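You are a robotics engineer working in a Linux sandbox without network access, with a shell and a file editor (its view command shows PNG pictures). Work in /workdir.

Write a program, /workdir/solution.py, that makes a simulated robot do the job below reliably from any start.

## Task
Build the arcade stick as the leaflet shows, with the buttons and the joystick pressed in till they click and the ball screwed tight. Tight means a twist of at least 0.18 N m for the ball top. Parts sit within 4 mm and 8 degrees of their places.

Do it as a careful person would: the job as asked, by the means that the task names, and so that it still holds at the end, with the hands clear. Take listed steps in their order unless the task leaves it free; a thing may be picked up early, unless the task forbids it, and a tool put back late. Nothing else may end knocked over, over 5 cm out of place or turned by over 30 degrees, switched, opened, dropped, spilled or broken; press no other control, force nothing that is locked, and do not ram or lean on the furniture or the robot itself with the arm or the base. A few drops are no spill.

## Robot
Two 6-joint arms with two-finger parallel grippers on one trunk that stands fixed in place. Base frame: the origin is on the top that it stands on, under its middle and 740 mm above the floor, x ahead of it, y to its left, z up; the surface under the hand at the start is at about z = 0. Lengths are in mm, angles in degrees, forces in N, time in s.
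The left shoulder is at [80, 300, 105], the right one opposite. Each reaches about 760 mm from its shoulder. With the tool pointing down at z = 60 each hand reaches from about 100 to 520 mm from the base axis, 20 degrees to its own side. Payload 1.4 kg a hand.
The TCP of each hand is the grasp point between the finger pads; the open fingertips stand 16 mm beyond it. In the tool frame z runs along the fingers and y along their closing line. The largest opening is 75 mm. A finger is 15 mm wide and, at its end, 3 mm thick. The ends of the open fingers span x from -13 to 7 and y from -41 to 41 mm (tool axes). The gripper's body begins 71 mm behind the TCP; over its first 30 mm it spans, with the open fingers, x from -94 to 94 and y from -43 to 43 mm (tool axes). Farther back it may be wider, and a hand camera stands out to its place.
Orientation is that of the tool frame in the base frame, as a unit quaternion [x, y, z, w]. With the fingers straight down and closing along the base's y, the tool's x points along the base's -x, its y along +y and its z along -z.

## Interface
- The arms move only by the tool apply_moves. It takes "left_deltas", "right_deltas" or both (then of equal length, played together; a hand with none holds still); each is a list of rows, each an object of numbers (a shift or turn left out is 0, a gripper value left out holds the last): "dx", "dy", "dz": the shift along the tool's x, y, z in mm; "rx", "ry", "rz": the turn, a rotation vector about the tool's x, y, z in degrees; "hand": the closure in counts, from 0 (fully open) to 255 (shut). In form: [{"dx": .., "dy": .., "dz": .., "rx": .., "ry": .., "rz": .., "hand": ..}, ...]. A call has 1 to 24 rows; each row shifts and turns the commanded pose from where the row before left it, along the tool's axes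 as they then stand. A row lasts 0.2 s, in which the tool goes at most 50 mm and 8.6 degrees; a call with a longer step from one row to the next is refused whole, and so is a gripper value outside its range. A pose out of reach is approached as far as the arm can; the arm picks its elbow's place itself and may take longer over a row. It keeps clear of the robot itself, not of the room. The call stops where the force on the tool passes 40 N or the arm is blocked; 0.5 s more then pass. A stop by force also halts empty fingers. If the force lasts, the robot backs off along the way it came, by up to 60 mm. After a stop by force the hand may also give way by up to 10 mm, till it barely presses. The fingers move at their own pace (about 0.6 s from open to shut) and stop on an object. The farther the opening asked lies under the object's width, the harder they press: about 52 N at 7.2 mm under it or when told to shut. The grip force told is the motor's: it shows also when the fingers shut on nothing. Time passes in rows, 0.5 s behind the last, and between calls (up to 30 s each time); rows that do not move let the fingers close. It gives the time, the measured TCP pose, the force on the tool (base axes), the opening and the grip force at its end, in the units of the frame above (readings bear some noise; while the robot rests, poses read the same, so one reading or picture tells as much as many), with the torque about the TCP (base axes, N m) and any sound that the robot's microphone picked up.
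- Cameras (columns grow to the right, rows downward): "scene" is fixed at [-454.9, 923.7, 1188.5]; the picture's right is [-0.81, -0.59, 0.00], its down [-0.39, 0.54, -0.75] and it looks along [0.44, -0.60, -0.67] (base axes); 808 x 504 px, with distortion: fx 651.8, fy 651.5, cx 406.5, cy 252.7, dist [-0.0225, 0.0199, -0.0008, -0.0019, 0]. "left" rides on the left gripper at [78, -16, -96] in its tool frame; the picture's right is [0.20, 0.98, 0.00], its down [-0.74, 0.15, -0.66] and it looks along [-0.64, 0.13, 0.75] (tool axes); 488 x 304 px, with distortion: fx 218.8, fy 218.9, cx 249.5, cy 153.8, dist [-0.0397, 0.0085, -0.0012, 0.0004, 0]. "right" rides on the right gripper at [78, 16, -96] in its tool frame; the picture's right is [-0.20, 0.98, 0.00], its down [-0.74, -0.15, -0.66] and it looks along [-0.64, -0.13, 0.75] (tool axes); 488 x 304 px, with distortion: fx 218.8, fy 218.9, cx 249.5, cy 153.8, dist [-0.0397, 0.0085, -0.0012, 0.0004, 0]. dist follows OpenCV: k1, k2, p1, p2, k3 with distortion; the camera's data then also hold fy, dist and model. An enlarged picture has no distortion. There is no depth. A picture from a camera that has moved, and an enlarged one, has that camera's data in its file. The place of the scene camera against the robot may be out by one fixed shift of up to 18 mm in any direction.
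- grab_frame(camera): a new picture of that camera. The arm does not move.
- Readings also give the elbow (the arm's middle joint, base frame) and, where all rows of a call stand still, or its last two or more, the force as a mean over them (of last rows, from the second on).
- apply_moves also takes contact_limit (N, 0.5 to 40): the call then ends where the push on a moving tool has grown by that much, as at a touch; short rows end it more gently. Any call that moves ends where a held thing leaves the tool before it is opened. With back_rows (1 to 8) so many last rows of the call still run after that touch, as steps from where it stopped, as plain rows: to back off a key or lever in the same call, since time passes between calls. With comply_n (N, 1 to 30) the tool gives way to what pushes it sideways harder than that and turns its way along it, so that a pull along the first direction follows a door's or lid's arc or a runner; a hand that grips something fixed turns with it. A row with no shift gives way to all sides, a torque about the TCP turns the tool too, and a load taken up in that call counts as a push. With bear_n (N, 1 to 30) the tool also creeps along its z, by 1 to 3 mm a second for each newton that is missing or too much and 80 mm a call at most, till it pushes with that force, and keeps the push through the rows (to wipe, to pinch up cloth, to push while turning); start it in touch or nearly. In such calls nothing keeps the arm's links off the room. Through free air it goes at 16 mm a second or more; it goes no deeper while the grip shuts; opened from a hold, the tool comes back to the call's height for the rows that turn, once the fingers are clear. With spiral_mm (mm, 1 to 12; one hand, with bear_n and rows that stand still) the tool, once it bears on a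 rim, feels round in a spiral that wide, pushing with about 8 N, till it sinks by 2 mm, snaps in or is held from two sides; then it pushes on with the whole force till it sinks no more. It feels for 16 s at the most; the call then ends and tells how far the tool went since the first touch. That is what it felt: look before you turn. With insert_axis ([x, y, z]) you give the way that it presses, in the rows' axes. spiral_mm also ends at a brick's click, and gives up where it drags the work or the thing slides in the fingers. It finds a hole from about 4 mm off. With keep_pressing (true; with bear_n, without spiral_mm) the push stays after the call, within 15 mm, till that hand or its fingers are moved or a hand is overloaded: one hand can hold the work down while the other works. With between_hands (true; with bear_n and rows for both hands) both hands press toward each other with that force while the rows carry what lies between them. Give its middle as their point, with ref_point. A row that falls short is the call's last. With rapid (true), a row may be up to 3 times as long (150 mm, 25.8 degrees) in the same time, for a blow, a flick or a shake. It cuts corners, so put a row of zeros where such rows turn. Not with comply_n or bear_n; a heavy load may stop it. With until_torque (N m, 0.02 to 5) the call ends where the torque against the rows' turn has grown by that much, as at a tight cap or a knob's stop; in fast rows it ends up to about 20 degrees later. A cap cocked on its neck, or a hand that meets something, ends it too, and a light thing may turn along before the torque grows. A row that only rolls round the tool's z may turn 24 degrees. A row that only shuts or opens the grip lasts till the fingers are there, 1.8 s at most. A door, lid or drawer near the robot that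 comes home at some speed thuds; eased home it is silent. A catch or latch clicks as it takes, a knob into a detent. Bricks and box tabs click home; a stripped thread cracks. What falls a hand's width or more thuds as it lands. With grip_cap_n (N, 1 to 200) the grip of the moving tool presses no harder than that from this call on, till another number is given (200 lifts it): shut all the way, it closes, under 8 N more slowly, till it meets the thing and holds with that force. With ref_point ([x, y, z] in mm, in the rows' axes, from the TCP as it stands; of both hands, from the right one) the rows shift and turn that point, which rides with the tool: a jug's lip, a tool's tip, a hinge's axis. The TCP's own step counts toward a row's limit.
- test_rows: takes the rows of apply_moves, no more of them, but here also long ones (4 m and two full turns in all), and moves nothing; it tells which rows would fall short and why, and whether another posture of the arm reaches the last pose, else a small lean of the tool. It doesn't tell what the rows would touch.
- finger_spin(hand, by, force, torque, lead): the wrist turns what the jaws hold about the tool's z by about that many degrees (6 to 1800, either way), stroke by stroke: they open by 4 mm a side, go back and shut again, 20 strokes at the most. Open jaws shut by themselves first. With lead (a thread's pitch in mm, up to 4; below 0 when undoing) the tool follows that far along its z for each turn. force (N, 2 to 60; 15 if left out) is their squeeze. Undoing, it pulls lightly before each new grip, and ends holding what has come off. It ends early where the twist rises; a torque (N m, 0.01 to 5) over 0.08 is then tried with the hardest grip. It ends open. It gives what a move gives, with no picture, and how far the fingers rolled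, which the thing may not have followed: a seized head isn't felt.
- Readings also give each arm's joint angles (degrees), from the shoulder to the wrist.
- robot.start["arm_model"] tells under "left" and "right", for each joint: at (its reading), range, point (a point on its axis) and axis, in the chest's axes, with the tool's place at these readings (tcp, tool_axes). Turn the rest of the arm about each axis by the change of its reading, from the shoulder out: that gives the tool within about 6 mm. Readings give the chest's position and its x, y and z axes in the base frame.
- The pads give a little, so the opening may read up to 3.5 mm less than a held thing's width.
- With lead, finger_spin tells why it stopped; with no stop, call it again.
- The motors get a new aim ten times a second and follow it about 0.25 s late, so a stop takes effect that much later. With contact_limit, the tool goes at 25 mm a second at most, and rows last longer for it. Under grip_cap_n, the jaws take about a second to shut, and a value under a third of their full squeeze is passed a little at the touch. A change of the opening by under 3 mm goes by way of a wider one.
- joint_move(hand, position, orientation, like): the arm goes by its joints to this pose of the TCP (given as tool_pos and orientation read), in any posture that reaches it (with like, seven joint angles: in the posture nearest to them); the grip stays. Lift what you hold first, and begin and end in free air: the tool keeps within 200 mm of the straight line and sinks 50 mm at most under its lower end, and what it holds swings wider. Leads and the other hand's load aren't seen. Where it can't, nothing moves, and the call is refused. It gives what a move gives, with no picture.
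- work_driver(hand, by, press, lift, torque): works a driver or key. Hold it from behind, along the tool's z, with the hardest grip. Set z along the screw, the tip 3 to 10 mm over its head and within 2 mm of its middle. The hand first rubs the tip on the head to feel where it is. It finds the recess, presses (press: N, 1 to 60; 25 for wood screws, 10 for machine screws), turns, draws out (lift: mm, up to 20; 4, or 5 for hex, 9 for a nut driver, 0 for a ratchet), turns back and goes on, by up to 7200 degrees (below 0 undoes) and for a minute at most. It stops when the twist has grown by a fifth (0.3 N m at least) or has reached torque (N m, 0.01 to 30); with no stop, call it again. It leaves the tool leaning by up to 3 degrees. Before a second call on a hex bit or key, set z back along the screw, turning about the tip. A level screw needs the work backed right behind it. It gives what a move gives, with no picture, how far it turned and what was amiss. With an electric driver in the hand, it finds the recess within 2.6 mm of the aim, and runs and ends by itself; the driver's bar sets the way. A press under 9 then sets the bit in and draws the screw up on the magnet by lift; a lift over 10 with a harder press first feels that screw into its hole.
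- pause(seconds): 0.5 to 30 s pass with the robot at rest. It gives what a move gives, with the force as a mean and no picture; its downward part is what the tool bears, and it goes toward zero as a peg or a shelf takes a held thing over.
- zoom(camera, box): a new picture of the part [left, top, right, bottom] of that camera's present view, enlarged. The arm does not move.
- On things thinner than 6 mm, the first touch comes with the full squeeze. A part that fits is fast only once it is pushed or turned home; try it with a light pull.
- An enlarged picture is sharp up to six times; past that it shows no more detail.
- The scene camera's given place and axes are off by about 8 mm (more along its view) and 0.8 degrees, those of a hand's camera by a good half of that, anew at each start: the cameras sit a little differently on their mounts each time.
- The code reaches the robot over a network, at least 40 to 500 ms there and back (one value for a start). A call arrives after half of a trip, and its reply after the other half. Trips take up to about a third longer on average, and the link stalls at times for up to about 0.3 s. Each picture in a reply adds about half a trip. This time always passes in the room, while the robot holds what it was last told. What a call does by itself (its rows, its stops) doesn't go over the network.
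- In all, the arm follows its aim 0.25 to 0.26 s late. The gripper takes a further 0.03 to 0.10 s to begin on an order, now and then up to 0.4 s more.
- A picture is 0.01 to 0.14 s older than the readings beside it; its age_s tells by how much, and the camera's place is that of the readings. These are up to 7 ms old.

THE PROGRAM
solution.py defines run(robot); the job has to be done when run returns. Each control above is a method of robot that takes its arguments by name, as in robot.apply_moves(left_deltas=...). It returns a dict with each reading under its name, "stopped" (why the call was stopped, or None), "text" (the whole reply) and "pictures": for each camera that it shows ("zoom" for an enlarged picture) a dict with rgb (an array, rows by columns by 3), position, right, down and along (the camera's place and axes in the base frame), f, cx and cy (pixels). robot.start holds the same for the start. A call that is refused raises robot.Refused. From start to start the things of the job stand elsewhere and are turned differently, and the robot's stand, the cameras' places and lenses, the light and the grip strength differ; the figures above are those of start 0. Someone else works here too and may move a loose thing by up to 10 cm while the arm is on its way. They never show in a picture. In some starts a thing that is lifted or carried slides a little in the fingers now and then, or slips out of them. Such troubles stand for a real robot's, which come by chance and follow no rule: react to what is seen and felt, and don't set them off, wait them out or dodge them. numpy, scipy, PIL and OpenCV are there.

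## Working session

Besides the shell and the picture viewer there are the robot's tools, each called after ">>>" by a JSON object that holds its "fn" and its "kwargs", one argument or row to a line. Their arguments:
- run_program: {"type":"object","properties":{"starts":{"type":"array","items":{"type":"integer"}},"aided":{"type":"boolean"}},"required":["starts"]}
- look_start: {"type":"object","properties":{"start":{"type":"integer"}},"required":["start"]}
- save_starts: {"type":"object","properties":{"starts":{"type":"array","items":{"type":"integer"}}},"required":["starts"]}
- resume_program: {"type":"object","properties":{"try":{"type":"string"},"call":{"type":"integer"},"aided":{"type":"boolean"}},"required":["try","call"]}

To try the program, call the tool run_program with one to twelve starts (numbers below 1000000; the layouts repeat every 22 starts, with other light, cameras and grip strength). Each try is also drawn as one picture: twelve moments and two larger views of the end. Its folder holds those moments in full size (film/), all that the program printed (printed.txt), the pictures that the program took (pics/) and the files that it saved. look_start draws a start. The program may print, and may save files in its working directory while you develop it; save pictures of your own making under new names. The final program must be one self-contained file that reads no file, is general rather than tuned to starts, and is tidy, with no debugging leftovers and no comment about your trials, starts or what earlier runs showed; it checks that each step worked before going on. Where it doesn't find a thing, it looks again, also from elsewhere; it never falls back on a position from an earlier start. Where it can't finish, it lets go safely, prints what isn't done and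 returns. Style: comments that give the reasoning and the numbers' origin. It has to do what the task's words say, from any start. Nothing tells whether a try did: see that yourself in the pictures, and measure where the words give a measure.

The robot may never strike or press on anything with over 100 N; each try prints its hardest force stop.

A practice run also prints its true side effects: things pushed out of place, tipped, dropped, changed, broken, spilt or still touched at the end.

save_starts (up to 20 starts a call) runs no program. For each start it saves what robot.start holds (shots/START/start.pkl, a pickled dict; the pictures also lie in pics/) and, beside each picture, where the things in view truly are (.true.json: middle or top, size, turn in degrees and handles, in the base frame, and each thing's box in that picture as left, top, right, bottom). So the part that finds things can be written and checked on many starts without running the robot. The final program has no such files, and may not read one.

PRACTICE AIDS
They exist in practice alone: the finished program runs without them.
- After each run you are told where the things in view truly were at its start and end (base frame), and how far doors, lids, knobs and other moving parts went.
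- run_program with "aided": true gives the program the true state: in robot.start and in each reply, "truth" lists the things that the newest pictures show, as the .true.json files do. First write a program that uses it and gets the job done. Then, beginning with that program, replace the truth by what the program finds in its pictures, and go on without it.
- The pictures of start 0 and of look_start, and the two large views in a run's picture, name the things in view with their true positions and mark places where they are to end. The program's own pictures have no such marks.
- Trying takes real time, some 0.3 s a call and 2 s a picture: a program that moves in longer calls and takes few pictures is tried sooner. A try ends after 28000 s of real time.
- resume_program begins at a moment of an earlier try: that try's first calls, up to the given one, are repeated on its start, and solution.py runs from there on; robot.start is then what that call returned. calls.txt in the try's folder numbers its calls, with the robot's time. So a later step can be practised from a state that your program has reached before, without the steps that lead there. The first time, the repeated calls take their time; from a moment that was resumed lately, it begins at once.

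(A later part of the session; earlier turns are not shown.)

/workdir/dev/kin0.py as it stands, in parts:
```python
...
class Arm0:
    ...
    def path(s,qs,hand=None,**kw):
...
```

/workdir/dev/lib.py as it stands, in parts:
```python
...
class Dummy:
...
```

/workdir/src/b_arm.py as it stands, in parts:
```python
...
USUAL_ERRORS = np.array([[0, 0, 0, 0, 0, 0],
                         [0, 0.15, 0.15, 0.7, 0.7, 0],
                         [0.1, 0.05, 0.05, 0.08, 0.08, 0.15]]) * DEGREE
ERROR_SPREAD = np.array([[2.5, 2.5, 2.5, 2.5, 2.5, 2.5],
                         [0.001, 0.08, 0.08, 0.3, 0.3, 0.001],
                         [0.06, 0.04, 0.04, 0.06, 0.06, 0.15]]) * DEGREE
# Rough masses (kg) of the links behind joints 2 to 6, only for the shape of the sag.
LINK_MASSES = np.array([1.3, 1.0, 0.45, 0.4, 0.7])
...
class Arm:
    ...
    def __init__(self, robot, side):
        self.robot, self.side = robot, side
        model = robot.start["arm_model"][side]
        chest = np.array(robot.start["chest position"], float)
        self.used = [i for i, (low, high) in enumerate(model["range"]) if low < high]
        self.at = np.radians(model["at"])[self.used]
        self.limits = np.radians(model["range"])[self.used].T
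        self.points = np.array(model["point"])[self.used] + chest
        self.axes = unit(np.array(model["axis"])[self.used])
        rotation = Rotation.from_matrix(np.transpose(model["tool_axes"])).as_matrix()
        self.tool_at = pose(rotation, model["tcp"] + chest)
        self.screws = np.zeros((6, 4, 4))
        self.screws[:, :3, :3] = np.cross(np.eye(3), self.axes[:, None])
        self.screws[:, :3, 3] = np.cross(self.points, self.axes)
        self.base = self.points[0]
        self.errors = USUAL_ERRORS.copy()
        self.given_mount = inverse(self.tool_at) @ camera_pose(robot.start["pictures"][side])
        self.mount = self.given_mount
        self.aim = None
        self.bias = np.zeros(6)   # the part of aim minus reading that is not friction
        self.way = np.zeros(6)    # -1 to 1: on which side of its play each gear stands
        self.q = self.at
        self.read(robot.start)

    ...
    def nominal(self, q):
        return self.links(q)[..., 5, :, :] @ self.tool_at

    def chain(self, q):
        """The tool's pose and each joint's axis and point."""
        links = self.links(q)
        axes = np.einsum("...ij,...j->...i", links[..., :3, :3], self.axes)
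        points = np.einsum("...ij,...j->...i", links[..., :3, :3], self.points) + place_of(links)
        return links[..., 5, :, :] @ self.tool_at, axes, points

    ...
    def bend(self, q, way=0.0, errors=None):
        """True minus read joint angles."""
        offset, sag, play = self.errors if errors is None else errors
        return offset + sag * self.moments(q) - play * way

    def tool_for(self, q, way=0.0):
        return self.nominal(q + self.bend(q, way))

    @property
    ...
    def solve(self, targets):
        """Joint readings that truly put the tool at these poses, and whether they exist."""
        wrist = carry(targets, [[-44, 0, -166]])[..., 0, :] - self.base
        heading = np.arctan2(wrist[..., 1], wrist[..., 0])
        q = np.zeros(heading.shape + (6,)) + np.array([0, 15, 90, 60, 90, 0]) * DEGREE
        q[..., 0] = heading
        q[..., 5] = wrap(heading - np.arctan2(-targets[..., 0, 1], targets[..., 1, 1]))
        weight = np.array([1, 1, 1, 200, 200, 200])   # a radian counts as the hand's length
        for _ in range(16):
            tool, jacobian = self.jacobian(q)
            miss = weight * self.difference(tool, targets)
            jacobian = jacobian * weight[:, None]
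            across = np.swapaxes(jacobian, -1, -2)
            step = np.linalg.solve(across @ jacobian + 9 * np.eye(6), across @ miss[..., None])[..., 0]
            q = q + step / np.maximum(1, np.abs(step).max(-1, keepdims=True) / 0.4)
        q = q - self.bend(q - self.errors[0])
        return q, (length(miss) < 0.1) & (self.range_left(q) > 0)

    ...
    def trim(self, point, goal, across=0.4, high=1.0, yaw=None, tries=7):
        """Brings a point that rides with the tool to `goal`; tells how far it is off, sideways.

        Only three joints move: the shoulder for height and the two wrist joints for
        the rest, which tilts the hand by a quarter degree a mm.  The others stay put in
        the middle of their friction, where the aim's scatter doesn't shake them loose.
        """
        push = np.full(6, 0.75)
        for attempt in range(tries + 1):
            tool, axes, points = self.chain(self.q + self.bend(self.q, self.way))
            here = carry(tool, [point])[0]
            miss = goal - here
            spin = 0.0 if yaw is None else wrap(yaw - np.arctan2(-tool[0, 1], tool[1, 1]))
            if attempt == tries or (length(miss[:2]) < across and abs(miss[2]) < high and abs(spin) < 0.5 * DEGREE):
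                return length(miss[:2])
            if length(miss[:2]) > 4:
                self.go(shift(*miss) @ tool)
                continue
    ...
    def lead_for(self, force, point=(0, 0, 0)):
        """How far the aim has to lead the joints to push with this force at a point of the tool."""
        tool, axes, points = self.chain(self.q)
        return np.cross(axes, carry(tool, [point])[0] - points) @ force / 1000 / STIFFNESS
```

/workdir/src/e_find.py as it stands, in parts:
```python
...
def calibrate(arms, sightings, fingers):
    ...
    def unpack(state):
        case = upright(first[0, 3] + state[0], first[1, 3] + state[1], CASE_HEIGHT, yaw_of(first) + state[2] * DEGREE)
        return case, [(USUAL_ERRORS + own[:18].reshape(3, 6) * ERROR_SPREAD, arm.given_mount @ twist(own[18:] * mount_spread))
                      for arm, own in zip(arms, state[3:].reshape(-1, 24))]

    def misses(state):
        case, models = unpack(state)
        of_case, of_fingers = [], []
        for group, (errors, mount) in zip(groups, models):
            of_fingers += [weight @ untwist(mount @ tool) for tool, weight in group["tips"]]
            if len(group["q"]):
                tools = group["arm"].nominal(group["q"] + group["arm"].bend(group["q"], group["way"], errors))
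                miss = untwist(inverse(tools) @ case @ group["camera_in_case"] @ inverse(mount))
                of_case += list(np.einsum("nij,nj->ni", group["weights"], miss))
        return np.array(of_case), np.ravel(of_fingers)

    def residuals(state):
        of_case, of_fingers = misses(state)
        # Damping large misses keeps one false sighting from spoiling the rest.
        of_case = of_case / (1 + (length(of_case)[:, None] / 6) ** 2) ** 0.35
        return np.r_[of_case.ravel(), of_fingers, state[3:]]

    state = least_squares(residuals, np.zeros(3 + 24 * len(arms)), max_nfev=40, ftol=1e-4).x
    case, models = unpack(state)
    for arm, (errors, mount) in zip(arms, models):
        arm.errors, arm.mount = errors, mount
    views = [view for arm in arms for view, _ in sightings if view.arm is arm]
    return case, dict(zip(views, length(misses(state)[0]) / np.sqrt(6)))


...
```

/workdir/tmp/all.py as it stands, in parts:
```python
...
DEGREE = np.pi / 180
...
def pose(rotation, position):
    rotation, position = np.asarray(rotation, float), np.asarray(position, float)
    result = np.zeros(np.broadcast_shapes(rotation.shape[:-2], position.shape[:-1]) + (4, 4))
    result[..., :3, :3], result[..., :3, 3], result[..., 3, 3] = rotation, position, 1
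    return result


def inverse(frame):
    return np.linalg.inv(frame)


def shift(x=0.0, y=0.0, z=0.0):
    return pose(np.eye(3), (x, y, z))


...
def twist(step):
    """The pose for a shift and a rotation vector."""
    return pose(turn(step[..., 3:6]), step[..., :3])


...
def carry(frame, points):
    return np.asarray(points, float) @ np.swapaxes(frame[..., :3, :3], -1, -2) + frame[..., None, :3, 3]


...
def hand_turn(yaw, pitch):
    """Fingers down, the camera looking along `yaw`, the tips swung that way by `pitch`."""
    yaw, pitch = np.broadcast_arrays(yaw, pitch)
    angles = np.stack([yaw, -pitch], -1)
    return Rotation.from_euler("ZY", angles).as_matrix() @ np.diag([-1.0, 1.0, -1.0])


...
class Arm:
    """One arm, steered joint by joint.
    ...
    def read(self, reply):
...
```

```bash
cd /workdir && cat dev/lib.py dev/kin0.py dev/e4.py tmp/t3.py tmp/t4.py; rm -f tmp/pnp.pkl tmp/pnp2.pkl; df -h /workdir | tail -1; ls runs; du -sh runs
```

```text
import glob,pickle,json,sys,time
_src=''.join(open(f).read() for f in sorted(glob.glob('/workdir/src/[a-y]_*.py')))
open('/workdir/tmp/all.py','w').write(_src)
exec(compile(_src,'/workdir/tmp/all.py','exec'))
np.set_printoptions(precision=2,suppress=True,linewidth=200)
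class Dummy:
    def __init__(s,start): s.start=start
class Fixed:
    q=way=None; opening=75
    def __init__(s,p): s.mount=np.eye(4); s.T=camera_pose(p)
    def tool_for(s,*a): return s.T
def show(v,k=1,gain=200): return cv2.resize(np.clip(v.image*gain,0,255).astype(np.uint8),None,fx=k,fy=k,interpolation=cv2.INTER_CUBIC)
def draw(im,v,frame,pieces,k=1,mask=None,col=(0,255,255)):
    P=trace(v,frame,pieces,v.cover() if mask is None else mask)[0]
    for u in v.pixels(carry(frame,P)):
        x,y=((u+.5)*k-.5).round().astype(int)
        if 0<=y<im.shape[0] and 0<=x<im.shape[1]: cv2.circle(im,(x,y),int(k>1.5),col,-1)
    return im
def sheet(ims,cols,name='tmp/a.png'):
    h=max(i.shape[0] for i in ims); w=max(i.shape[1] for i in ims); W=np.zeros((h*((len(ims)+cols-1)//cols),w*cols,3),np.uint8)
    for n,i in enumerate(ims): W[n//cols*h:n//cols*h+i.shape[0],n%cols*w:n%cols*w+i.shape[1]]=i
    cv2.imwrite(name,W[...,::-1])
import numpy as np, cv2, pickle, time
from scipy.spatial.transform import Rotation as Rot

def rotvec(v): return cv2.Rodrigues(np.asarray(v,float))[0]
def logrot(R): return Rot.from_matrix(R).as_rotvec()
def pose(R=None,p=None):
    T=np.eye(4)
    if R is not None: T[:3,:3]=R
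    if p is not None: T[:3,3]=p
    return T
def inv(T): return pose(T[:3,:3].T,-T[:3,:3].T@T[:3,3])
def ortho(M):
    u,_,v=np.linalg.svd(M); return u@v
J6=[0,1,3,4,5,6]
class Kin:
    def __init__(s,start,side):
        m=start['arm_model'][side]; c=np.array(start['chest position'])
        s.q0=np.radians(np.array(m['at'])[J6]); s.lim=np.radians(np.array(m['range'])[J6])
        s.pt=np.array(m['point'])[J6]+c; a=np.array(m['axis'])[J6]; s.ax=a/np.linalg.norm(a,axis=1)[:,None]
        s.T0=pose(ortho(np.array(m['tool_axes']).T),np.array(m['tcp'])+c)
    def fk(s,q,jac=False):
        T=np.eye(4); A=np.zeros((6,3)); P=np.zeros((6,3))
        for i in range(6):
            A[i]=T[:3,:3]@s.ax[i]; P[i]=T[:3,:3]@s.pt[i]+T[:3,3]
            R=rotvec(s.ax[i]*(q[i]-s.q0[i])); T=T@pose(R,s.pt[i]-R@s.pt[i])
        T=T@s.T0
        if not jac: return T
        return T,np.vstack([np.cross(A,T[:3,3]-P).T,A.T])
    def ik(s,T,q):
        q=np.array(q,float)
        for _ in range(40):
            F,J=s.fk(q,True); e=np.r_[T[:3,3]-F[:3,3],200*logrot(T[:3,:3]@F[:3,:3].T)]
            if np.abs(e).max()<1e-3: return q
            J[3:]*=200; d=np.linalg.solve(J.T@J+4*np.eye(6),J.T@e); q+=d*min(1,.4/np.abs(d).max())
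        return None
def tool(yaw,pitch=0,roll=0):
    # yaw: heading of the tool's -x; pitch>0: fingers point outward
    return rotvec([0,0,np.radians(yaw)])@rotvec([0,-np.radians(pitch),0])@rotvec([np.radians(roll),0,0])@np.diag([-1.,1,-1])
class Log:
    def __init__(s,robot): s.r=robot; s.start=robot.start; s.Refused=robot.Refused; s.calls=[]; s.tag=None
    def __getattr__(s,n):
        def f(**k):
            r=getattr(s.r,n)(**k); s.calls.append((n,k,r,s.tag)); return r
        return f
    def save(s): pickle.dump((s.start,s.calls),open('log.pkl','wb'))
class Arm0:
    def __init__(s,robot,side):
        s.robot=robot; s.side=side; s.k=Kin(robot.start,side); s.qc=s.k.q0.copy(); s.read(robot.start)
    def read(s,r):
        s.r=r; s.q=np.radians(np.array(r[s.side+'_joint angles'])[J6])
        s.T=pose(Rot.from_quat(r[s.side+'_orientation']).as_matrix(),r[s.side+'_tool_pos']); return r
    def sync(s,q):
        T=s.k.fk(q); s.qc=q.copy(); s.robot.tag=dict(side=s.side,qc=q.copy())
        return s.read(s.robot.joint_move(hand=s.side,position=T[:3,3].tolist(),orientation=Rot.from_matrix(T[:3,:3]).as_quat().tolist()))
    def path(s,qs,hand=None,**kw):
        rows=[]; q=s.qc
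        for q1 in qs:
            n=1
            while True:
                Ts=[s.k.fk(q+(q1-q)*i/n) for i in range(n+1)]
                D=[inv(a)@b for a,b in zip(Ts,Ts[1:])]
                if all(np.linalg.norm(d[:3,3])<48 and np.linalg.norm(logrot(d[:3,:3]))<np.radians(8.3) for d in D): break
                n+=1
            for d in D: rows.append(dict(zip(('dx','dy','dz','rx','ry','rz'),np.r_[d[:3,3],np.degrees(logrot(d[:3,:3]))].tolist())))
            q=q1
        if hand is not None: rows[0]['hand']=hand
        s.robot.tag=dict(side=s.side,qc=q.copy(),qprev=s.qc.copy()); s.qc=q.copy()
        for i in range(0,len(rows),24):
            r=s.read(s.robot.apply_moves(**{s.side+'_deltas':rows[i:i+24]},**kw))
            if r['stopped']: print('STOP',r['stopped']); break
        return r
class Arm1(Arm0):
    def __init__(s,robot,side):
        Arm0.__init__(s,robot,side); w=np.radians([.3,1,1,.65,.65,.9]); s.hi=w.copy(); s.lo=-w; s.sync(s.k.q0.copy()); s.ff=s.qc-s.q
    def read(s,r):
        Arm0.read(s,r); q=s.q
        _,J=s.k.fk(q,True); F=s.k.fk(q)
        e=np.r_[s.T[:3,3]-F[:3,3],logrot(s.T[:3,:3]@F[:3,:3].T)]; W=np.r_[[1/.03]*3,[1/6e-4]*3]
        A=np.vstack([J*W[:,None],np.eye(6)/5e-4]); s.q=q+np.linalg.lstsq(A,np.r_[e*W,np.zeros(6)],rcond=None)[0]
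        return r
    def go(s,goal,n,dwell=1,dead=0.02):
        q0=s.q.copy(); d=goal-q0; mv=np.abs(d)>np.radians(dead)
        ff=np.where(mv,np.where(d>0,s.hi,s.lo),s.qc-q0); g=np.where(mv,goal,q0)
        t=(1-np.cos(np.pi*np.arange(1,n+1)/n))/2
        s.path([q0+(g-q0)*x+ff for x in t]+[g+ff]*dwell)
        err=(s.qc-s.q)-ff; big=np.abs(d)>np.radians(2)
        s.hi+=np.where(mv&((d>0)|big),err,0); s.lo+=np.where(mv&((d<0)|big),err,0)
def run(robot):
    np.set_printoptions(precision=2,suppress=True,linewidth=220)
    robot=Log(robot); rng=np.random.default_rng(2); out=[]
    try:
        a=Arm1(robot,'right'); home=a.k.q0.copy()
        for P,yaw in(([330,-140,90],30),):
            g=a.k.ik(pose(tool(yaw),P),home); a.go(g,8); amp=np.radians([.8,2,2,1.3,1,1.3])
            for t in list(np.arange(0,-1.01,-.1))+list(np.arange(-1,1.01,.05))+list(np.arange(1,-1.01,-.05)):
                a.path([g+amp*t]); out.append((0,a.qc-g,a.q-g))
            for rep in range(8):
                for sg in (1,-1):
                    e=amp*rng.uniform(-.15,.15,6); b=g+e-sg*amp*1.5; f=g+e+sg*amp*.5
                    a.path([b,b,(b+f)/2,f,f]); out.append((sg,a.qc-g,a.q-g))
            for k in (1,-1):
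                print(np.degrees([o[1]-o[2] for o in out if o[0]==k]))
    finally: pickle.dump(out,open('out.pkl','wb'))
exec(open('dev/lib.py').read())
TR=pickle.load(open('tmp/truth.pkl','rb'))
for s in (1,10,15):
    st,calls=pickle.load(open(f'runs/007_start{s}/log.pkl','rb')); arms={k:Arm(Dummy(st),k) for k in('left','right')}
    fingers=[]
    for a in arms.values():
        v=View(st['pictures'][a.side],a); f=find_fingers(v); fingers.append((v,f)); a.mount=inverse(f.pose)@v.camera
    views=[]
    for n,k,r,t in calls:
        if n=='grab_frame':
            a=arms[k['camera']]; p=r['pictures'][a.side]; T=camera_pose(p)@inverse(a.given_mount)
            for _ in range(2):
                F,J=a.jacobian(a.q); a.q=a.q+np.linalg.solve(J,a.difference(F,T))
            views.append(View(p,a))
        else: arms[t['side']].read(r)
    views=views[::3]; t=time.time(); S=[(v,find_case(v,0,(-20,0,20))) for v in views]; print(s,'found',[f and (f.count,round(float(f.support),2)) for v,f in S],round(time.time()-t,1))
    S=[x for x in S if x[1]]; t=time.time(); case,bad=calibrate(list(arms.values()),S,fingers); print('case',place_of(case),yaw_of(case)/DEGREE,np.array(list(bad.values())),round(time.time()-t,1))
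    print([ (x['centre'],x['yaw']) for x in TR[s] if 'case' in x['name']])
    for a in arms.values(): print(a.errors.ravel()/DEGREE,untwist(inverse(a.given_mount)@a.mount)*[1,1,1,57,57,57])
    t=time.time(); E=[]; ims=[]
    for v in views:
        v.locate(); hid=v.cover([case_body(case)]); im=show(v)
        for sc,kind,T in find_coloured(v,hid):
            C=[np.array(x['centre']) for x in TR[s] if x['name'].replace('arcade ','').replace('small ','')==kind.name]; d=min([place_of(T)[:2]-c[:2] for c in C],key=length); E.append(length(d))
            if length(d)>8: print('  odd',kind.name,place_of(T),sc)
            draw(im,v,T,kind.pieces,1,hid)
        ims.append(im)
    print('parts',len(E),np.percentile(E,[50,90,100]),round(time.time()-t,1))
sheet(ims[2:14],3)
exec(open('dev/lib.py').read())
import os
TR=pickle.load(open('tmp/truth.pkl','rb'))
for s in (1,10,15):
    st,calls=pickle.load(open(f'runs/007_start{s}/log.pkl','rb')); arms={k:Arm(Dummy(st),k) for k in('left','right')}
    if not os.path.exists(f'tmp/cal{s}.pkl'):
        for a in arms.values():
            v=View(st['pictures'][a.side],a); f=find_fingers(v); a.mount=inverse(f.pose)@v.camera
        D=[]; c=[x for x in TR[s] if 'case' in x['name']][0]
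        for n,k,r,t in calls:
            if n=='grab_frame':
                a=arms[k['camera']]; p=r['pictures'][a.side]; T=camera_pose(p)@inverse(a.given_mount)
                for _ in range(2):
                    F,J=a.jacobian(a.q); a.q=a.q+np.linalg.solve(J,a.difference(F,T))
                v=View(p,a); f=find_case(v,0,(-20,0,20),(c['yaw']+np.arange(-12,13,6))*DEGREE)
                if f: D.append((a.side,a.q,a.way,inverse(f.pose)@v.camera,f.information,a.mount))
            else: arms[t['side']].read(r)
        pickle.dump((D,c),open(f'tmp/cal{s}.pkl','wb'))
    D,c=pickle.load(open(f'tmp/cal{s}.pkl','rb')); C=upright(*c['centre'][:2],52,c['yaw']*DEGREE)
    for side,a in arms.items():
        d=[x for x in D if x[0]==side]; q=np.array([x[1] for x in d]); w=np.array([x[2] for x in d]); cc=np.array([x[3] for x in d]); M=d[0][5]
        W=np.array([np.linalg.cholesky(inverse(inverse(x[4])+np.diag(np.square([.6]*3+[.15*DEGREE]*3)))).T for x in d]); P0=a.points.copy()
        for name,sb,sl in(('truth case',[.3,.3,.3,1e-4,1e-4,.005],1e-3),('free base xy',[20,20,.3,1e-4,1e-4,.02],1e-3),('free base 6',[20,20,10,.02,.02,.02],1e-3),('links',[.3,.3,.3,1e-4,1e-4,.005],4),('all',[20,20,10,.02,.02,.02],4)):
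            def res(x,raw=False):
                e=USUAL_ERRORS+x[:18].reshape(3,6)*ERROR_SPREAD; m=M@twist(x[18:24]*([.5]*3+[.3*DEGREE]*3)); B=shift(*a.base)@twist(x[24:30]*sb)@shift(*-a.base)
                qq=q+a.bend(q,w,e); T=a.nominal(qq); _,ax,pt=a.chain(qq); T[:,:3,3]+=sl*(x[30]*unit(pt[:,2]-pt[:,1])+x[31]*unit(pt[:,3]-pt[:,2]))
                miss=untwist(inverse(B@T)@C@cc@inverse(m)); r=np.einsum('nij,nj->ni',W,miss)
                return r if raw else np.r_[r.ravel(),x]
            x=least_squares(res,np.zeros(32)).x
            print(s,side,name.ljust(13),'chi %.2f'%np.sqrt((res(x,True)**2).mean()),'dq',x[:6]*2.5,'sag',(USUAL_ERRORS[1]+x[6:12]*ERROR_SPREAD[1])[1:5]/DEGREE,'base',x[24:30]*sb*[1,1,1,57,57,57],'L',x[30:]*sl)
/dev/vda        252G  1.8G   80G   3% /
002_start1
004_start1
005_start11
005_start7
005_start8
006_start1
007_start1
007_start10
007_start15
008_start7
009_start7
010_start2
011_start1
012_start2
297M	runs
```

View /workdir/start0/pics/000_scene.png

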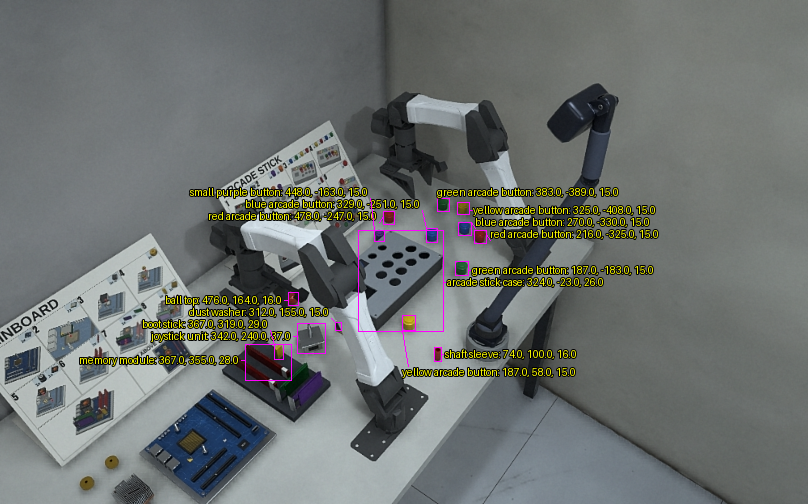

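View /workdir/tmp/lay.png

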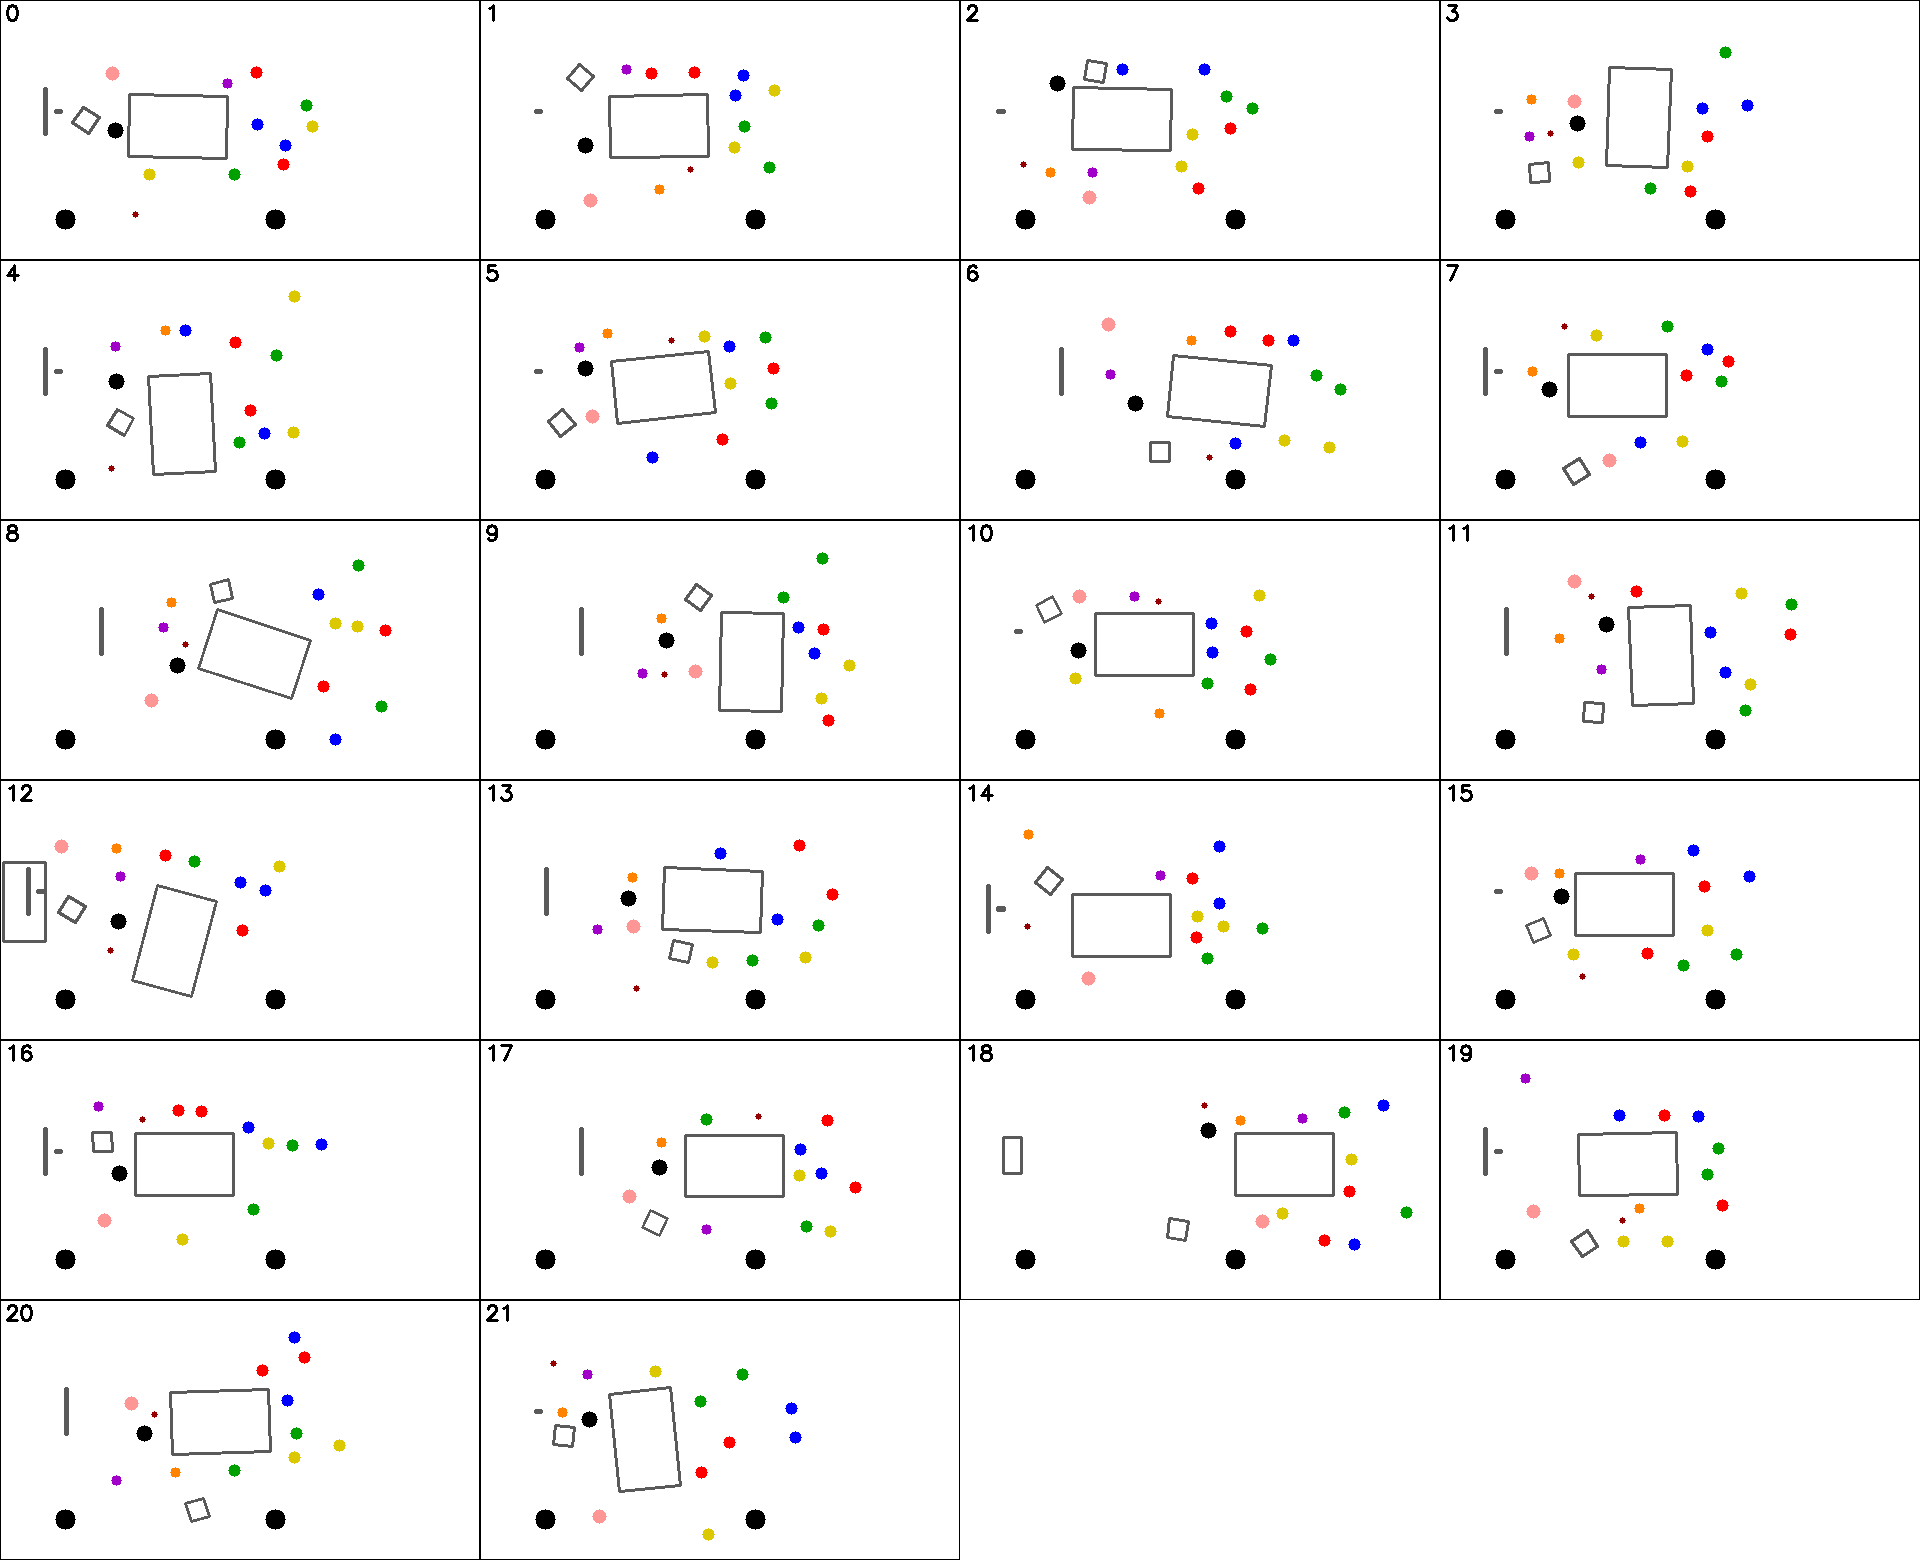

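```bash
cd /workdir && cat > tmp/q.py <<'E'
exec(open('dev/lib.py').read())
st,calls=pickle.load(open('runs/007_start1/log.pkl','rb'))
a=Arm(Dummy(st),'right'); print(a.limits/DEGREE); print(a.points); print(a.axes); print(a.at/DEGREE)
print(st.keys())
for n,k,r,t in calls[:4]: print(n,{x:y for x,y in r.items() if x not in('pictures','truth')})
import os
for d in sorted(glob.glob('runs/*')):
    if os.path.exists(d+'/log.pkl'):
        st,calls=pickle.load(open(d+'/log.pkl','rb'))
        z=[(k['box'],r['pictures']['zoom']['rgb'].shape) for n,k,r,t in calls if n=='zoom']
        if z: print(d,z[:3])
print(os.listdir('runs/007_start1'),sorted(os.listdir('runs/007_start1/pics'))[:12])
print(open('runs/007_start1/calls.txt').read()[:500])
TR=pickle.load(open('tmp/truth.pkl','rb')); print(TR[1][0]); print([x['name'] for x in TR[1]])
E
python3 tmp/q.py
```

```text
[[-148.  -88.    2.  -88.    2. -118.]
 [ 173.  118.  175.   88.  178.  118.]]
[[  59.9 -300.1   64.1]
 [  79.9 -299.9  105. ]
 [ 193.1 -298.9  343.5]
 [ 444.4 -296.6  364.8]
 [ 483.3 -296.2  290.4]
 [ 443.5 -296.1  255.5]]
[[ 0.    0.    1.  ]
 [-0.01  1.    0.  ]
 [-0.01  1.    0.  ]
 [-0.01  1.    0.  ]
 [-1.   -0.01  0.01]
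 [-0.01  0.01 -1.  ]]
[ 0.52 25.39 73.54 81.58 89.27  0.7 ]
dict_keys(['stopped', 'text', 'time_s', 'left_tool_pos', 'left_orientation', 'left_force', 'left_torque', 'left_opening', 'left_grasp_force', 'left_joint angles', 'left_elbow', 'right_tool_pos', 'right_orientation', 'right_force', 'right_torque', 'right_opening', 'right_grasp_force', 'right_joint angles', 'right_elbow', 'chest position', 'chest axes', 'truth', 'pictures', 'arm_model'])
joint_move {'stopped': None, 'text': 'time_s: 1.0\nleft_tool_pos: [397.0, 294.3, 117.5]\nleft_orientation: [-0.001, 1.0, -0.005, -0.003]\nleft_force: [1.0, 0.5, -0.1]\nleft_torque: [0.01, 0.0, -0.01]\nleft_opening: 75.0\nleft_grasp_force: 0.0\nleft_joint angles: [0.6, 24.7, 0.0, 76.2, 79.4, 89.4, 0.7]\nleft_elbow: [190.1, 299.0, 344.9]\nright_tool_pos: [398.4, -294.0, 124.7]\nright_orientation: [0.001, 1.0, 0.006, -0.004]\nright_force: [0.2, -0.1, -0.7]\nright_torque: [0.04, -0.02, 0.01]\nright_opening: 75.0\nright_grasp_force: 0.0\nright_joint angles: [0.6, 25.4, 0.0, 73.5, 81.6, 89.3, 0.7]\nright_elbow: [193.1, -298.9, 343.9]\nchest position: [-0.1, -0.1, 105.0]\nchest axes: [[1.0, 0.0, 0.0], [0.0, 1.0, 0.0], [0.0, 0.0, 1.0]]', 'time_s': 1.0, 'left_tool_pos': [397.0, 294.3, 117.5], 'left_orientation': [-0.001, 1.0, -0.005, -0.003], 'left_force': [1.0, 0.5, -0.1], 'left_torque': [0.01, 0.0, -0.01], 'left_opening': 75.0, 'left_grasp_force': 0.0, 'left_joint angles': [0.6, 24.7, 0.0, 76.2, 79.4, 89.4, 0.7], 'left_elbow': [190.1, 299.0, 344.9], 'right_tool_pos': [398.4, -294.0, 124.7], 'right_orientation': [0.001, 1.0, 0.006, -0.004], 'right_force': [0.2, -0.1, -0.7], 'right_torque': [0.04, -0.02, 0.01], 'right_opening': 75.0, 'right_grasp_force': 0.0, 'right_joint angles': [0.6, 25.4, 0.0, 73.5, 81.6, 89.3, 0.7], 'right_elbow': [193.1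, -298.9, 343.9], 'chest position': [-0.1, -0.1, 105.0], 'chest axes': [[1.0, 0.0, 0.0], [0.0, 1.0, 0.0], [0.0, 0.0, 1.0]]}
apply_moves {'stopped': None, 'text': "time_s: 4.6\nleft_tool_pos: [397.0, 294.3, 117.5]\nleft_orientation: [-0.001, 1.0, -0.005, -0.003]\nleft_force: [-0.6, 0.3, 0.1]\nleft_torque: [0.05, 0.0, 0.01]\nleft_opening: 75.0\nleft_grasp_force: 0.0\nleft_joint angles: [0.6, 24.7, 0.0, 76.2, 79.4, 89.4, 0.7]\nleft_elbow: [190.1, 299.0, 344.9]\nright_tool_pos: [357.7, -4.2, 149.8]\nright_orientation: [0.769, -0.635, 0.0, -0.072]\nright_force: [-2.8, -2.4, -1.6]\nright_torque: [0.05, 0.01, -0.01]\nright_opening: 75.0\nright_grasp_force: 0.0\nright_joint angles: [49.5, 34.2, 0.0, 53.8, 83.7, 89.9, -51.4]\nright_elbow: [169.0, -172.1, 322.9]\nright joints allow a turn about the tool's z of: [30.0, -60.0]\nchest position: [-0.1, -0.1, 105.0]\nchest axes: [[1.0, 0.0, 0.0], [0.0, 1.0, 0.0], [0.0, 0.0, 1.0]]", 'time_s': 4.6, 'left_tool_pos': [397.0, 294.3, 117.5], 'left_orientation': [-0.001, 1.0, -0.005, -0.003], 'left_force': [-0.6, 0.3, 0.1], 'left_torque': [0.05, 0.0, 0.01], 'left_opening': 75.0, 'left_grasp_force': 0.0, 'left_joint angles': [0.6, 24.7, 0.0, 76.2, 79.4, 89.4, 0.7], 'left_elbow': [190.1, 299.0, 344.9], 'right_tool_pos': [357.7, -4.2, 149.8], 'right_orientation': [0.769, -0.635, 0.0, -0.072], 'right_force': [-2.8, -2.4, -1.6], 'right_torque': [0.05, 0.01, -0.01], 'right_opening': 75.0, 'right_grasp_force': 0.0, 'right_joint angles': [49.5, 34.2, 0.0, 53.8, 83.7, 89.9, -51.4], 'right_elbow': [169.0, -172.1, 322.9], "right joints allow a turn about the tool's z of": [30.0, -60.0], 'chest position': [-0.1, -0.1, 105.0], 'chest axes': [[1.0, 0.0, 0.0], [0.0, 1.0, 0.0], [0.0, 0.0, 1.0]]}
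grab_frame {'stopped': None, 'text': 'taken', 'taken': ''}
apply_moves {'stopped': None, 'text': "time_s: 9.4\nleft_tool_pos: [397.0, 294.3, 117.5]\nleft_orientation: [-0.001, 1.0, -0.005, -0.003]\nleft_force: [0.9, 0.6, -0.1]\nleft_torque: [0.0, -0.01, -0.02]\nleft_opening: 75.0\nleft_grasp_force: 0.0\nleft_joint angles: [0.6, 24.7, 0.0, 76.2, 79.4, 89.4, 0.7]\nleft_elbow: [190.1, 299.0, 344.9]\nright_tool_pos: [351.4, -6.2, 135.7]\nright_orientation: [0.167, 0.967, 0.157, 0.113]\nright_force: [2.4, 2.2, 1.4]\nright_torque: [-0.06, 0.02, 0.02]\nright_opening: 75.0\nright_grasp_force: 0.0\nright_joint angles: [39.3, 15.4, 0.0, 87.1, 55.4, 88.1, 59.3]\nright_elbow: [130.0, -243.0, 360.0]\nright joints allow a turn about the tool's z of: [50.0, -190.0]\nchest position: [-0.1, -0.1, 105.0]\nchest axes: [[1.0, 0.0, 0.0], [0.0, 1.0, 0.0], [0.0, 0.0, 1.0]]", 'time_s': 9.4, 'left_tool_pos': [397.0, 294.3, 117.5], 'left_orientation': [-0.001, 1.0, -0.005, -0.003], 'left_force': [0.9, 0.6, -0.1], 'left_torque': [0.0, -0.01, -0.02], 'left_opening': 75.0, 'left_grasp_force': 0.0, 'left_joint angles': [0.6, 24.7, 0.0, 76.2, 79.4, 89.4, 0.7], 'left_elbow': [190.1, 299.0, 344.9], 'right_tool_pos': [351.4, -6.2, 135.7], 'right_orientation': [0.167, 0.967, 0.157, 0.113], 'right_force': [2.4, 2.2, 1.4], 'right_torque': [-0.06, 0.02, 0.02], 'right_opening': 75.0, 'right_grasp_force': 0.0, 'right_joint angles': [39.3, 15.4, 0.0, 87.1, 55.4, 88.1, 59.3], 'right_elbow': [130.0, -243.0, 360.0], "right joints allow a turn about the tool's z of": [50.0, -190.0], 'chest position': [-0.1, -0.1, 105.0], 'chest axes': [[1.0, 0.0, 0.0], [0.0, 1.0, 0.0], [0.0, 0.0, 1.0]]}
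runs/008_start7 [([0, 275, 144, 504], (507, 808, 3)), ([0, 0, 406, 504], (507, 808, 3)), ([0, 275, 144, 504], (507, 808, 3))]
runs/009_start7 [([338, 220, 491, 316], (507, 808, 3)), ([199, 60, 630, 330], (507, 808, 3)), ([338, 220, 491, 316], (507, 808, 3))]
['film', 'calls.txt', 'solution.py', 'printed.txt', 'pics', 'log.pkl', 'film.png'] ['000_left.json', '000_left.png', '000_right.json', '000_right.png', '000_scene.json', '000_scene.png', '003_right.json', '003_right.png', '006_right.json', '006_right.png', '009_right.json', '009_right.png']
1 1.0 s joint_move
2 4.6 s apply_moves
3 5.0 s grab_frame
4 9.4 s apply_moves
5 9.8 s grab_frame
6 11.3 s apply_moves
7 11.8 s grab_frame
8 15.5 s apply_moves
9 15.9 s grab_frame
10 18.8 s apply_moves
11 19.2 s grab_frame
12 21.1 s apply_moves
13 21.5 s grab_frame
14 23.4 s apply_moves
15 23.8 s grab_frame
16 27.6 s apply_moves
17 27.9 s grab_frame
18 31.7 s apply_moves
19 32.2 s grab_frame
20 34.1 s apply_moves
21 34.5 s grab_frame
22 38.1 s apply_moves
23 38.5 s grab_frame
24 42.2 s apply_move
{'name': 'arcade stick case', 'centre': [325.0, -27.0, 26.0], 'size': [280.0, 176.0, 52.0], 'yaw': -89.0, 'tilt': 0, 'foot_top_z': [0.0, 52.0], 'box': [-1, -6, 42, 59]}
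['arcade stick case', 'dust washer', 'shaft sleeve', 'joystick unit', 'ball top', 'red arcade button', 'yellow arcade button', 'green arcade button', 'blue arcade button', 'green arcade button', 'blue arcade button', 'red arcade button', 'yellow arcade button', 'small orange button', 'small purple button', 'boot stick']
```

```bash
cd /workdir && python3 - <<'E'
import re
p='src/b_arm.py'; s=open(p).read()
s=s.replace('''                         [0, 0.15, 0.15, 0.7, 0.7, 0],''','''                         [0, 0.06, 0.12, 0.4, 0.7, 0],''')
s=s.replace('''[0.001, 0.08, 0.08, 0.3, 0.3, 0.001]''','''[0.001, 0.05, 0.06, 0.25, 0.25, 0.001]''')
s=s.replace('''# Rough masses''','''# The arm's foot may also stand off its place and lean (three shifts, three turns).
USUAL_FOOT = np.array([0, 0, 0, 0, -0.8 * DEGREE, 0])
FOOT_SPREAD = np.array([10, 4, 3, 0.5 * DEGREE, 0.5 * DEGREE, 1e-4])
# Rough masses''')
s=s.replace('''        self.errors = USUAL_ERRORS.copy()
''','''        self.errors, self.foot = USUAL_ERRORS.copy(), np.eye(4)
''')
s=s.replace('''        return self.nominal(q + self.bend(q, way))
''','''        return self.foot @ self.nominal(q + self.bend(q, way))

    def true_chain(self, q, way=0.0):
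        tool, axes, points = self.chain(q + self.bend(q, way))
        return self.foot @ tool, axes @ self.foot[:3, :3].T, carry(self.foot, points)
''')
s=s.replace('''        wrist = carry(targets, [[-44, 0, -166]])''','''        targets = inverse(self.foot) @ targets
        wrist = carry(targets, [[-44, 0, -166]])''')
s=s.replace('''        q = q - self.bend(q - self.errors[0])
''','''        q = q - self.bend(q - self.bend(q))
''')
s=s.replace('''self.chain(self.q + self.bend(self.q, self.way))''','''self.true_chain(self.q, self.way)''')
s=s.replace('''        tool, axes, points = self.chain(self.q)
        return np.cross''','''        tool, axes, points = self.true_chain(self.q)
        return np.cross''')
open(p,'w').write(s)
p='src/e_find.py'; s=open(p).read()
s=s.replace('''        return case, [(USUAL_ERRORS + own[:18].reshape(3, 6) * ERROR_SPREAD, arm.given_mount @ twist(own[18:] * mount_spread))
                      for arm, own in zip(arms, state[3:].reshape(-1, 24))]''','''        return case, [(USUAL_ERRORS + own[:3] * ERROR_SPREAD, arm.given_mount @ twist(own[3] * mount_spread),
                       shift(*arm.base) @ twist(USUAL_FOOT + own[4] * FOOT_SPREAD) @ shift(*-arm.base))
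                      for arm, own in zip(arms, state[3:].reshape(-1, 5, 6))]''')
s=s.replace("for group, (errors, mount) in zip","for group, (errors, mount, foot) in zip")
s=s.replace('''tools = group["arm"].nominal(''','''tools = foot @ group["arm"].nominal(''')
s=s.replace("3 + 24 * len(arms)","3 + 30 * len(arms)")
s=s.replace('''    for arm, (errors, mount) in zip(arms, models):
        arm.errors, arm.mount = errors, mount''','''    for arm, model in zip(arms, models):
        arm.errors, arm.mount, arm.foot = model''')
open(p,'w').write(s)
E
python3 tmp/t3.py 2>&1 | grep -v odd
cat > tmp/q.py <<'E'
exec(open('dev/lib.py').read())
st,calls=pickle.load(open('runs/007_start1/log.pkl','rb'))
a=Arm(Dummy(st),'right')
for z in (20,80,110,150,190):
  for pitch in (0,8,16,25,35,45):
    r=np.arange(60,720,10.); out=[]
    for yaw in (0,60,110):
        T=pose(hand_turn(yaw*DEGREE,pitch*DEGREE),np.column_stack([60+r,-300+0*r,z+0*r])); q,ok=a.solve(T); out.append((int(r[ok].min()),int(r[ok].max())) if ok.any() else None)
    print(z,pitch,out,end=' | ')
  print()
for r,z,p in((170,170,15),(230,180,15),(300,180,20),(100,25,0),(150,25,0)):
    q,ok=a.solve(pose(hand_turn(0,p*DEGREE),[60+r,-300,z])); print(r,z,p,ok,q/DEGREE,a.chain(q)[2][2])
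E
python3 tmp/q.py
```

```text
1 found [(352, 1.0), (464, 0.99), (268, 0.9), (418, 0.98), (353, 0.95), (467, 0.97), (399, 0.99), (361, 0.99), (414, 0.96), (283, 0.92), (272, 0.93), (371, 0.98), (301, 0.99), (390, 0.99), (377, 0.98), (271, 0.96), (286, 0.99), (356, 0.97), (327, 0.99), (266, 0.98)] 13.3
case [322.82 -28.46  52.  ] -89.47923996589057 [0.44 0.33 0.47 0.69 0.68 0.87 0.36 0.43 0.41 0.5  1.01 0.32 0.59 0.44 0.48 0.53 0.73 0.58 0.49 0.85] 0.4
[([325.0, -27.0, 26.0], -89.0)]
[ 0.95 -0.29 -0.35 -0.55  1.95  2.56  0.    0.06  0.11  0.37  0.73 -0.    0.15  0.06  0.04  0.04  0.11  0.09] [-1.04 -0.89  4.76  0.11  0.72  0.29]
[-0.51 -0.19 -0.18  1.3  -0.69 -0.92  0.    0.02  0.11  0.23  0.72 -0.    0.06  0.05  0.04  0.04  0.09  0.1 ] [ 4.51  1.61  6.91 -0.41  0.22 -0.12]
parts 65 [  3.14   6.13 469.49] 2.2
10 found [(292, 0.96), (444, 1.0), (353, 0.97), (441, 0.98), (350, 0.96), (331, 0.99), (445, 0.98), (299, 0.95), (339, 0.95), (318, 0.94), (358, 0.96), (325, 0.98), (220, 0.94), (315, 0.97), (244, 0.95), (315, 0.97), (308, 0.96), (232, 0.95), (188, 0.93), (342, 0.99)] 12.9
case [341.34 -42.57  52.  ] -90.5067956435058 [0.47 0.25 1.2  0.44 0.56 0.33 0.72 0.54 0.56 0.99 0.61 0.82 0.46 0.31 0.79 0.72 0.61 0.83 0.67 0.83] 0.6
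[([330.0, -40.0, 26.0], -90.0)]
[-0.19 -0.85 -0.33 -3.52 -1.68 -1.61 -0.    0.09  0.12  0.44  0.7   0.    0.1   0.06  0.04  0.08  0.05  0.32] [ 1.12 -1.23  1.14 -0.12  0.16 -0.04]
[-0.21 -0.06 -0.74 -2.29  0.44 -0.19 -0.    0.04  0.12  0.3   0.72  0.    0.1   0.05  0.02  0.09  0.08  0.2 ] [-1.63  0.18 -4.62  0.11  0.15  0.01]
parts 52 [ 10.16  13.72 548.43] 2.4
15 found [(318, 1.0), (449, 0.99), (378, 0.95), (422, 0.97), (316, 0.93), (340, 0.97), (459, 0.97), (320, 0.96), (354, 0.94), (280, 0.9), (346, 0.97), (335, 0.99), (240, 0.97), (324, 0.97), (237, 0.95), (305, 0.99), (311, 0.95), (222, 0.91), (238, 0.93), (322, 0.98)] 13.6
case [336.18 -40.88  52.  ] -89.86765300427288 [0.64 0.3  0.49 0.64 0.74 0.5  0.73 0.76 0.53 0.7  1.35 0.42 0.52 0.52 0.68 0.69 0.42 0.97 0.43 0.85] 0.6
[([330.0, -40.0, 26.0], -90.0)]
[-0.62  0.01 -0.2  -1.07 -1.5  -0.6   0.    0.07  0.13  0.49  0.72  0.    0.13  0.06  0.04  0.05  0.08  0.2 ] [ 1.67 -0.07  5.59 -0.15 -0.38 -0.29]
[ 0.94 -0.36 -0.42 -2.73  1.32 -1.64 -0.    0.06  0.12  0.27  0.72  0.    0.08  0.05  0.03  0.09  0.06  0.19] [-1.99  0.99  8.81  0.37  0.23 -0.21]
parts 51 [  6.84   9.18 495.16] 2.3
20 0 [(60, 460), (60, 480), (60, 520)] | 20 8 [(60, 500), (60, 500), (60, 500)] | 20 16 [(60, 530), (60, 520), (60, 480)] | 20 25 [(60, 570), (60, 540), None] | 20 35 [(90, 610), (80, 560), None] | 20 45 [(130, 660), (110, 580), None] | 
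80 0 [(60, 420), (60, 440), (80, 480)] | 80 8 [(60, 470), (60, 470), (90, 450)] | 80 16 [(60, 510), (60, 490), (100, 420)] | 80 25 [(60, 550), (80, 510), None] | 80 35 [(60, 590), (100, 540), None] | 80 45 [(100, 640), (120, 560), None] | 
110 0 [(60, 390), (80, 410), (110, 440)] | 110 8 [(60, 440), (80, 440), (130, 420)] | 110 16 [(60, 490), (80, 470), (150, 380)] | 110 25 [(60, 530), (100, 490), None] | 110 35 [(60, 580), (120, 520), None] | 110 45 [(90, 630), (140, 540), None] | 
150 0 [(130, 320), (150, 340), (180, 380)] | 150 8 [(100, 400), (130, 390), (220, 320)] | 150 16 [(80, 460), (130, 420), None] | 150 25 [(70, 510), (130, 460), None] | 150 35 [(60, 560), (150, 490), None] | 150 45 [(90, 610), (170, 520), None] | 
190 0 [None, None, None] | 190 8 [(180, 320), None, None] | 190 16 [(130, 410), (210, 340), None] | 190 25 [(100, 480), (190, 400), None] | 190 35 [(80, 530), (190, 450), None] | 190 45 [(90, 580), (210, 490), None] | 
170 170 15 True [  0.04 -25.25 112.26  76.98  90.01   0.05] [ -32.7  -300.18  343.79]
230 180 15 True [  0.03 -12.16 101.24  74.8   90.01   0.04] [  24.3  -300.13  363.08]
300 180 20 True [ 0.02 -1.98 92.86 67.82 90.01  0.03] [  70.79 -300.11  368.85]
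100 25 0 True [  0.05 -26.2  147.01  58.45  90.     0.06] [ -36.67 -300.19  341.87]
150 25 0 True [  0.03 -13.04 138.69  53.53  90.     0.04] [  20.33 -300.14  362.19]
```

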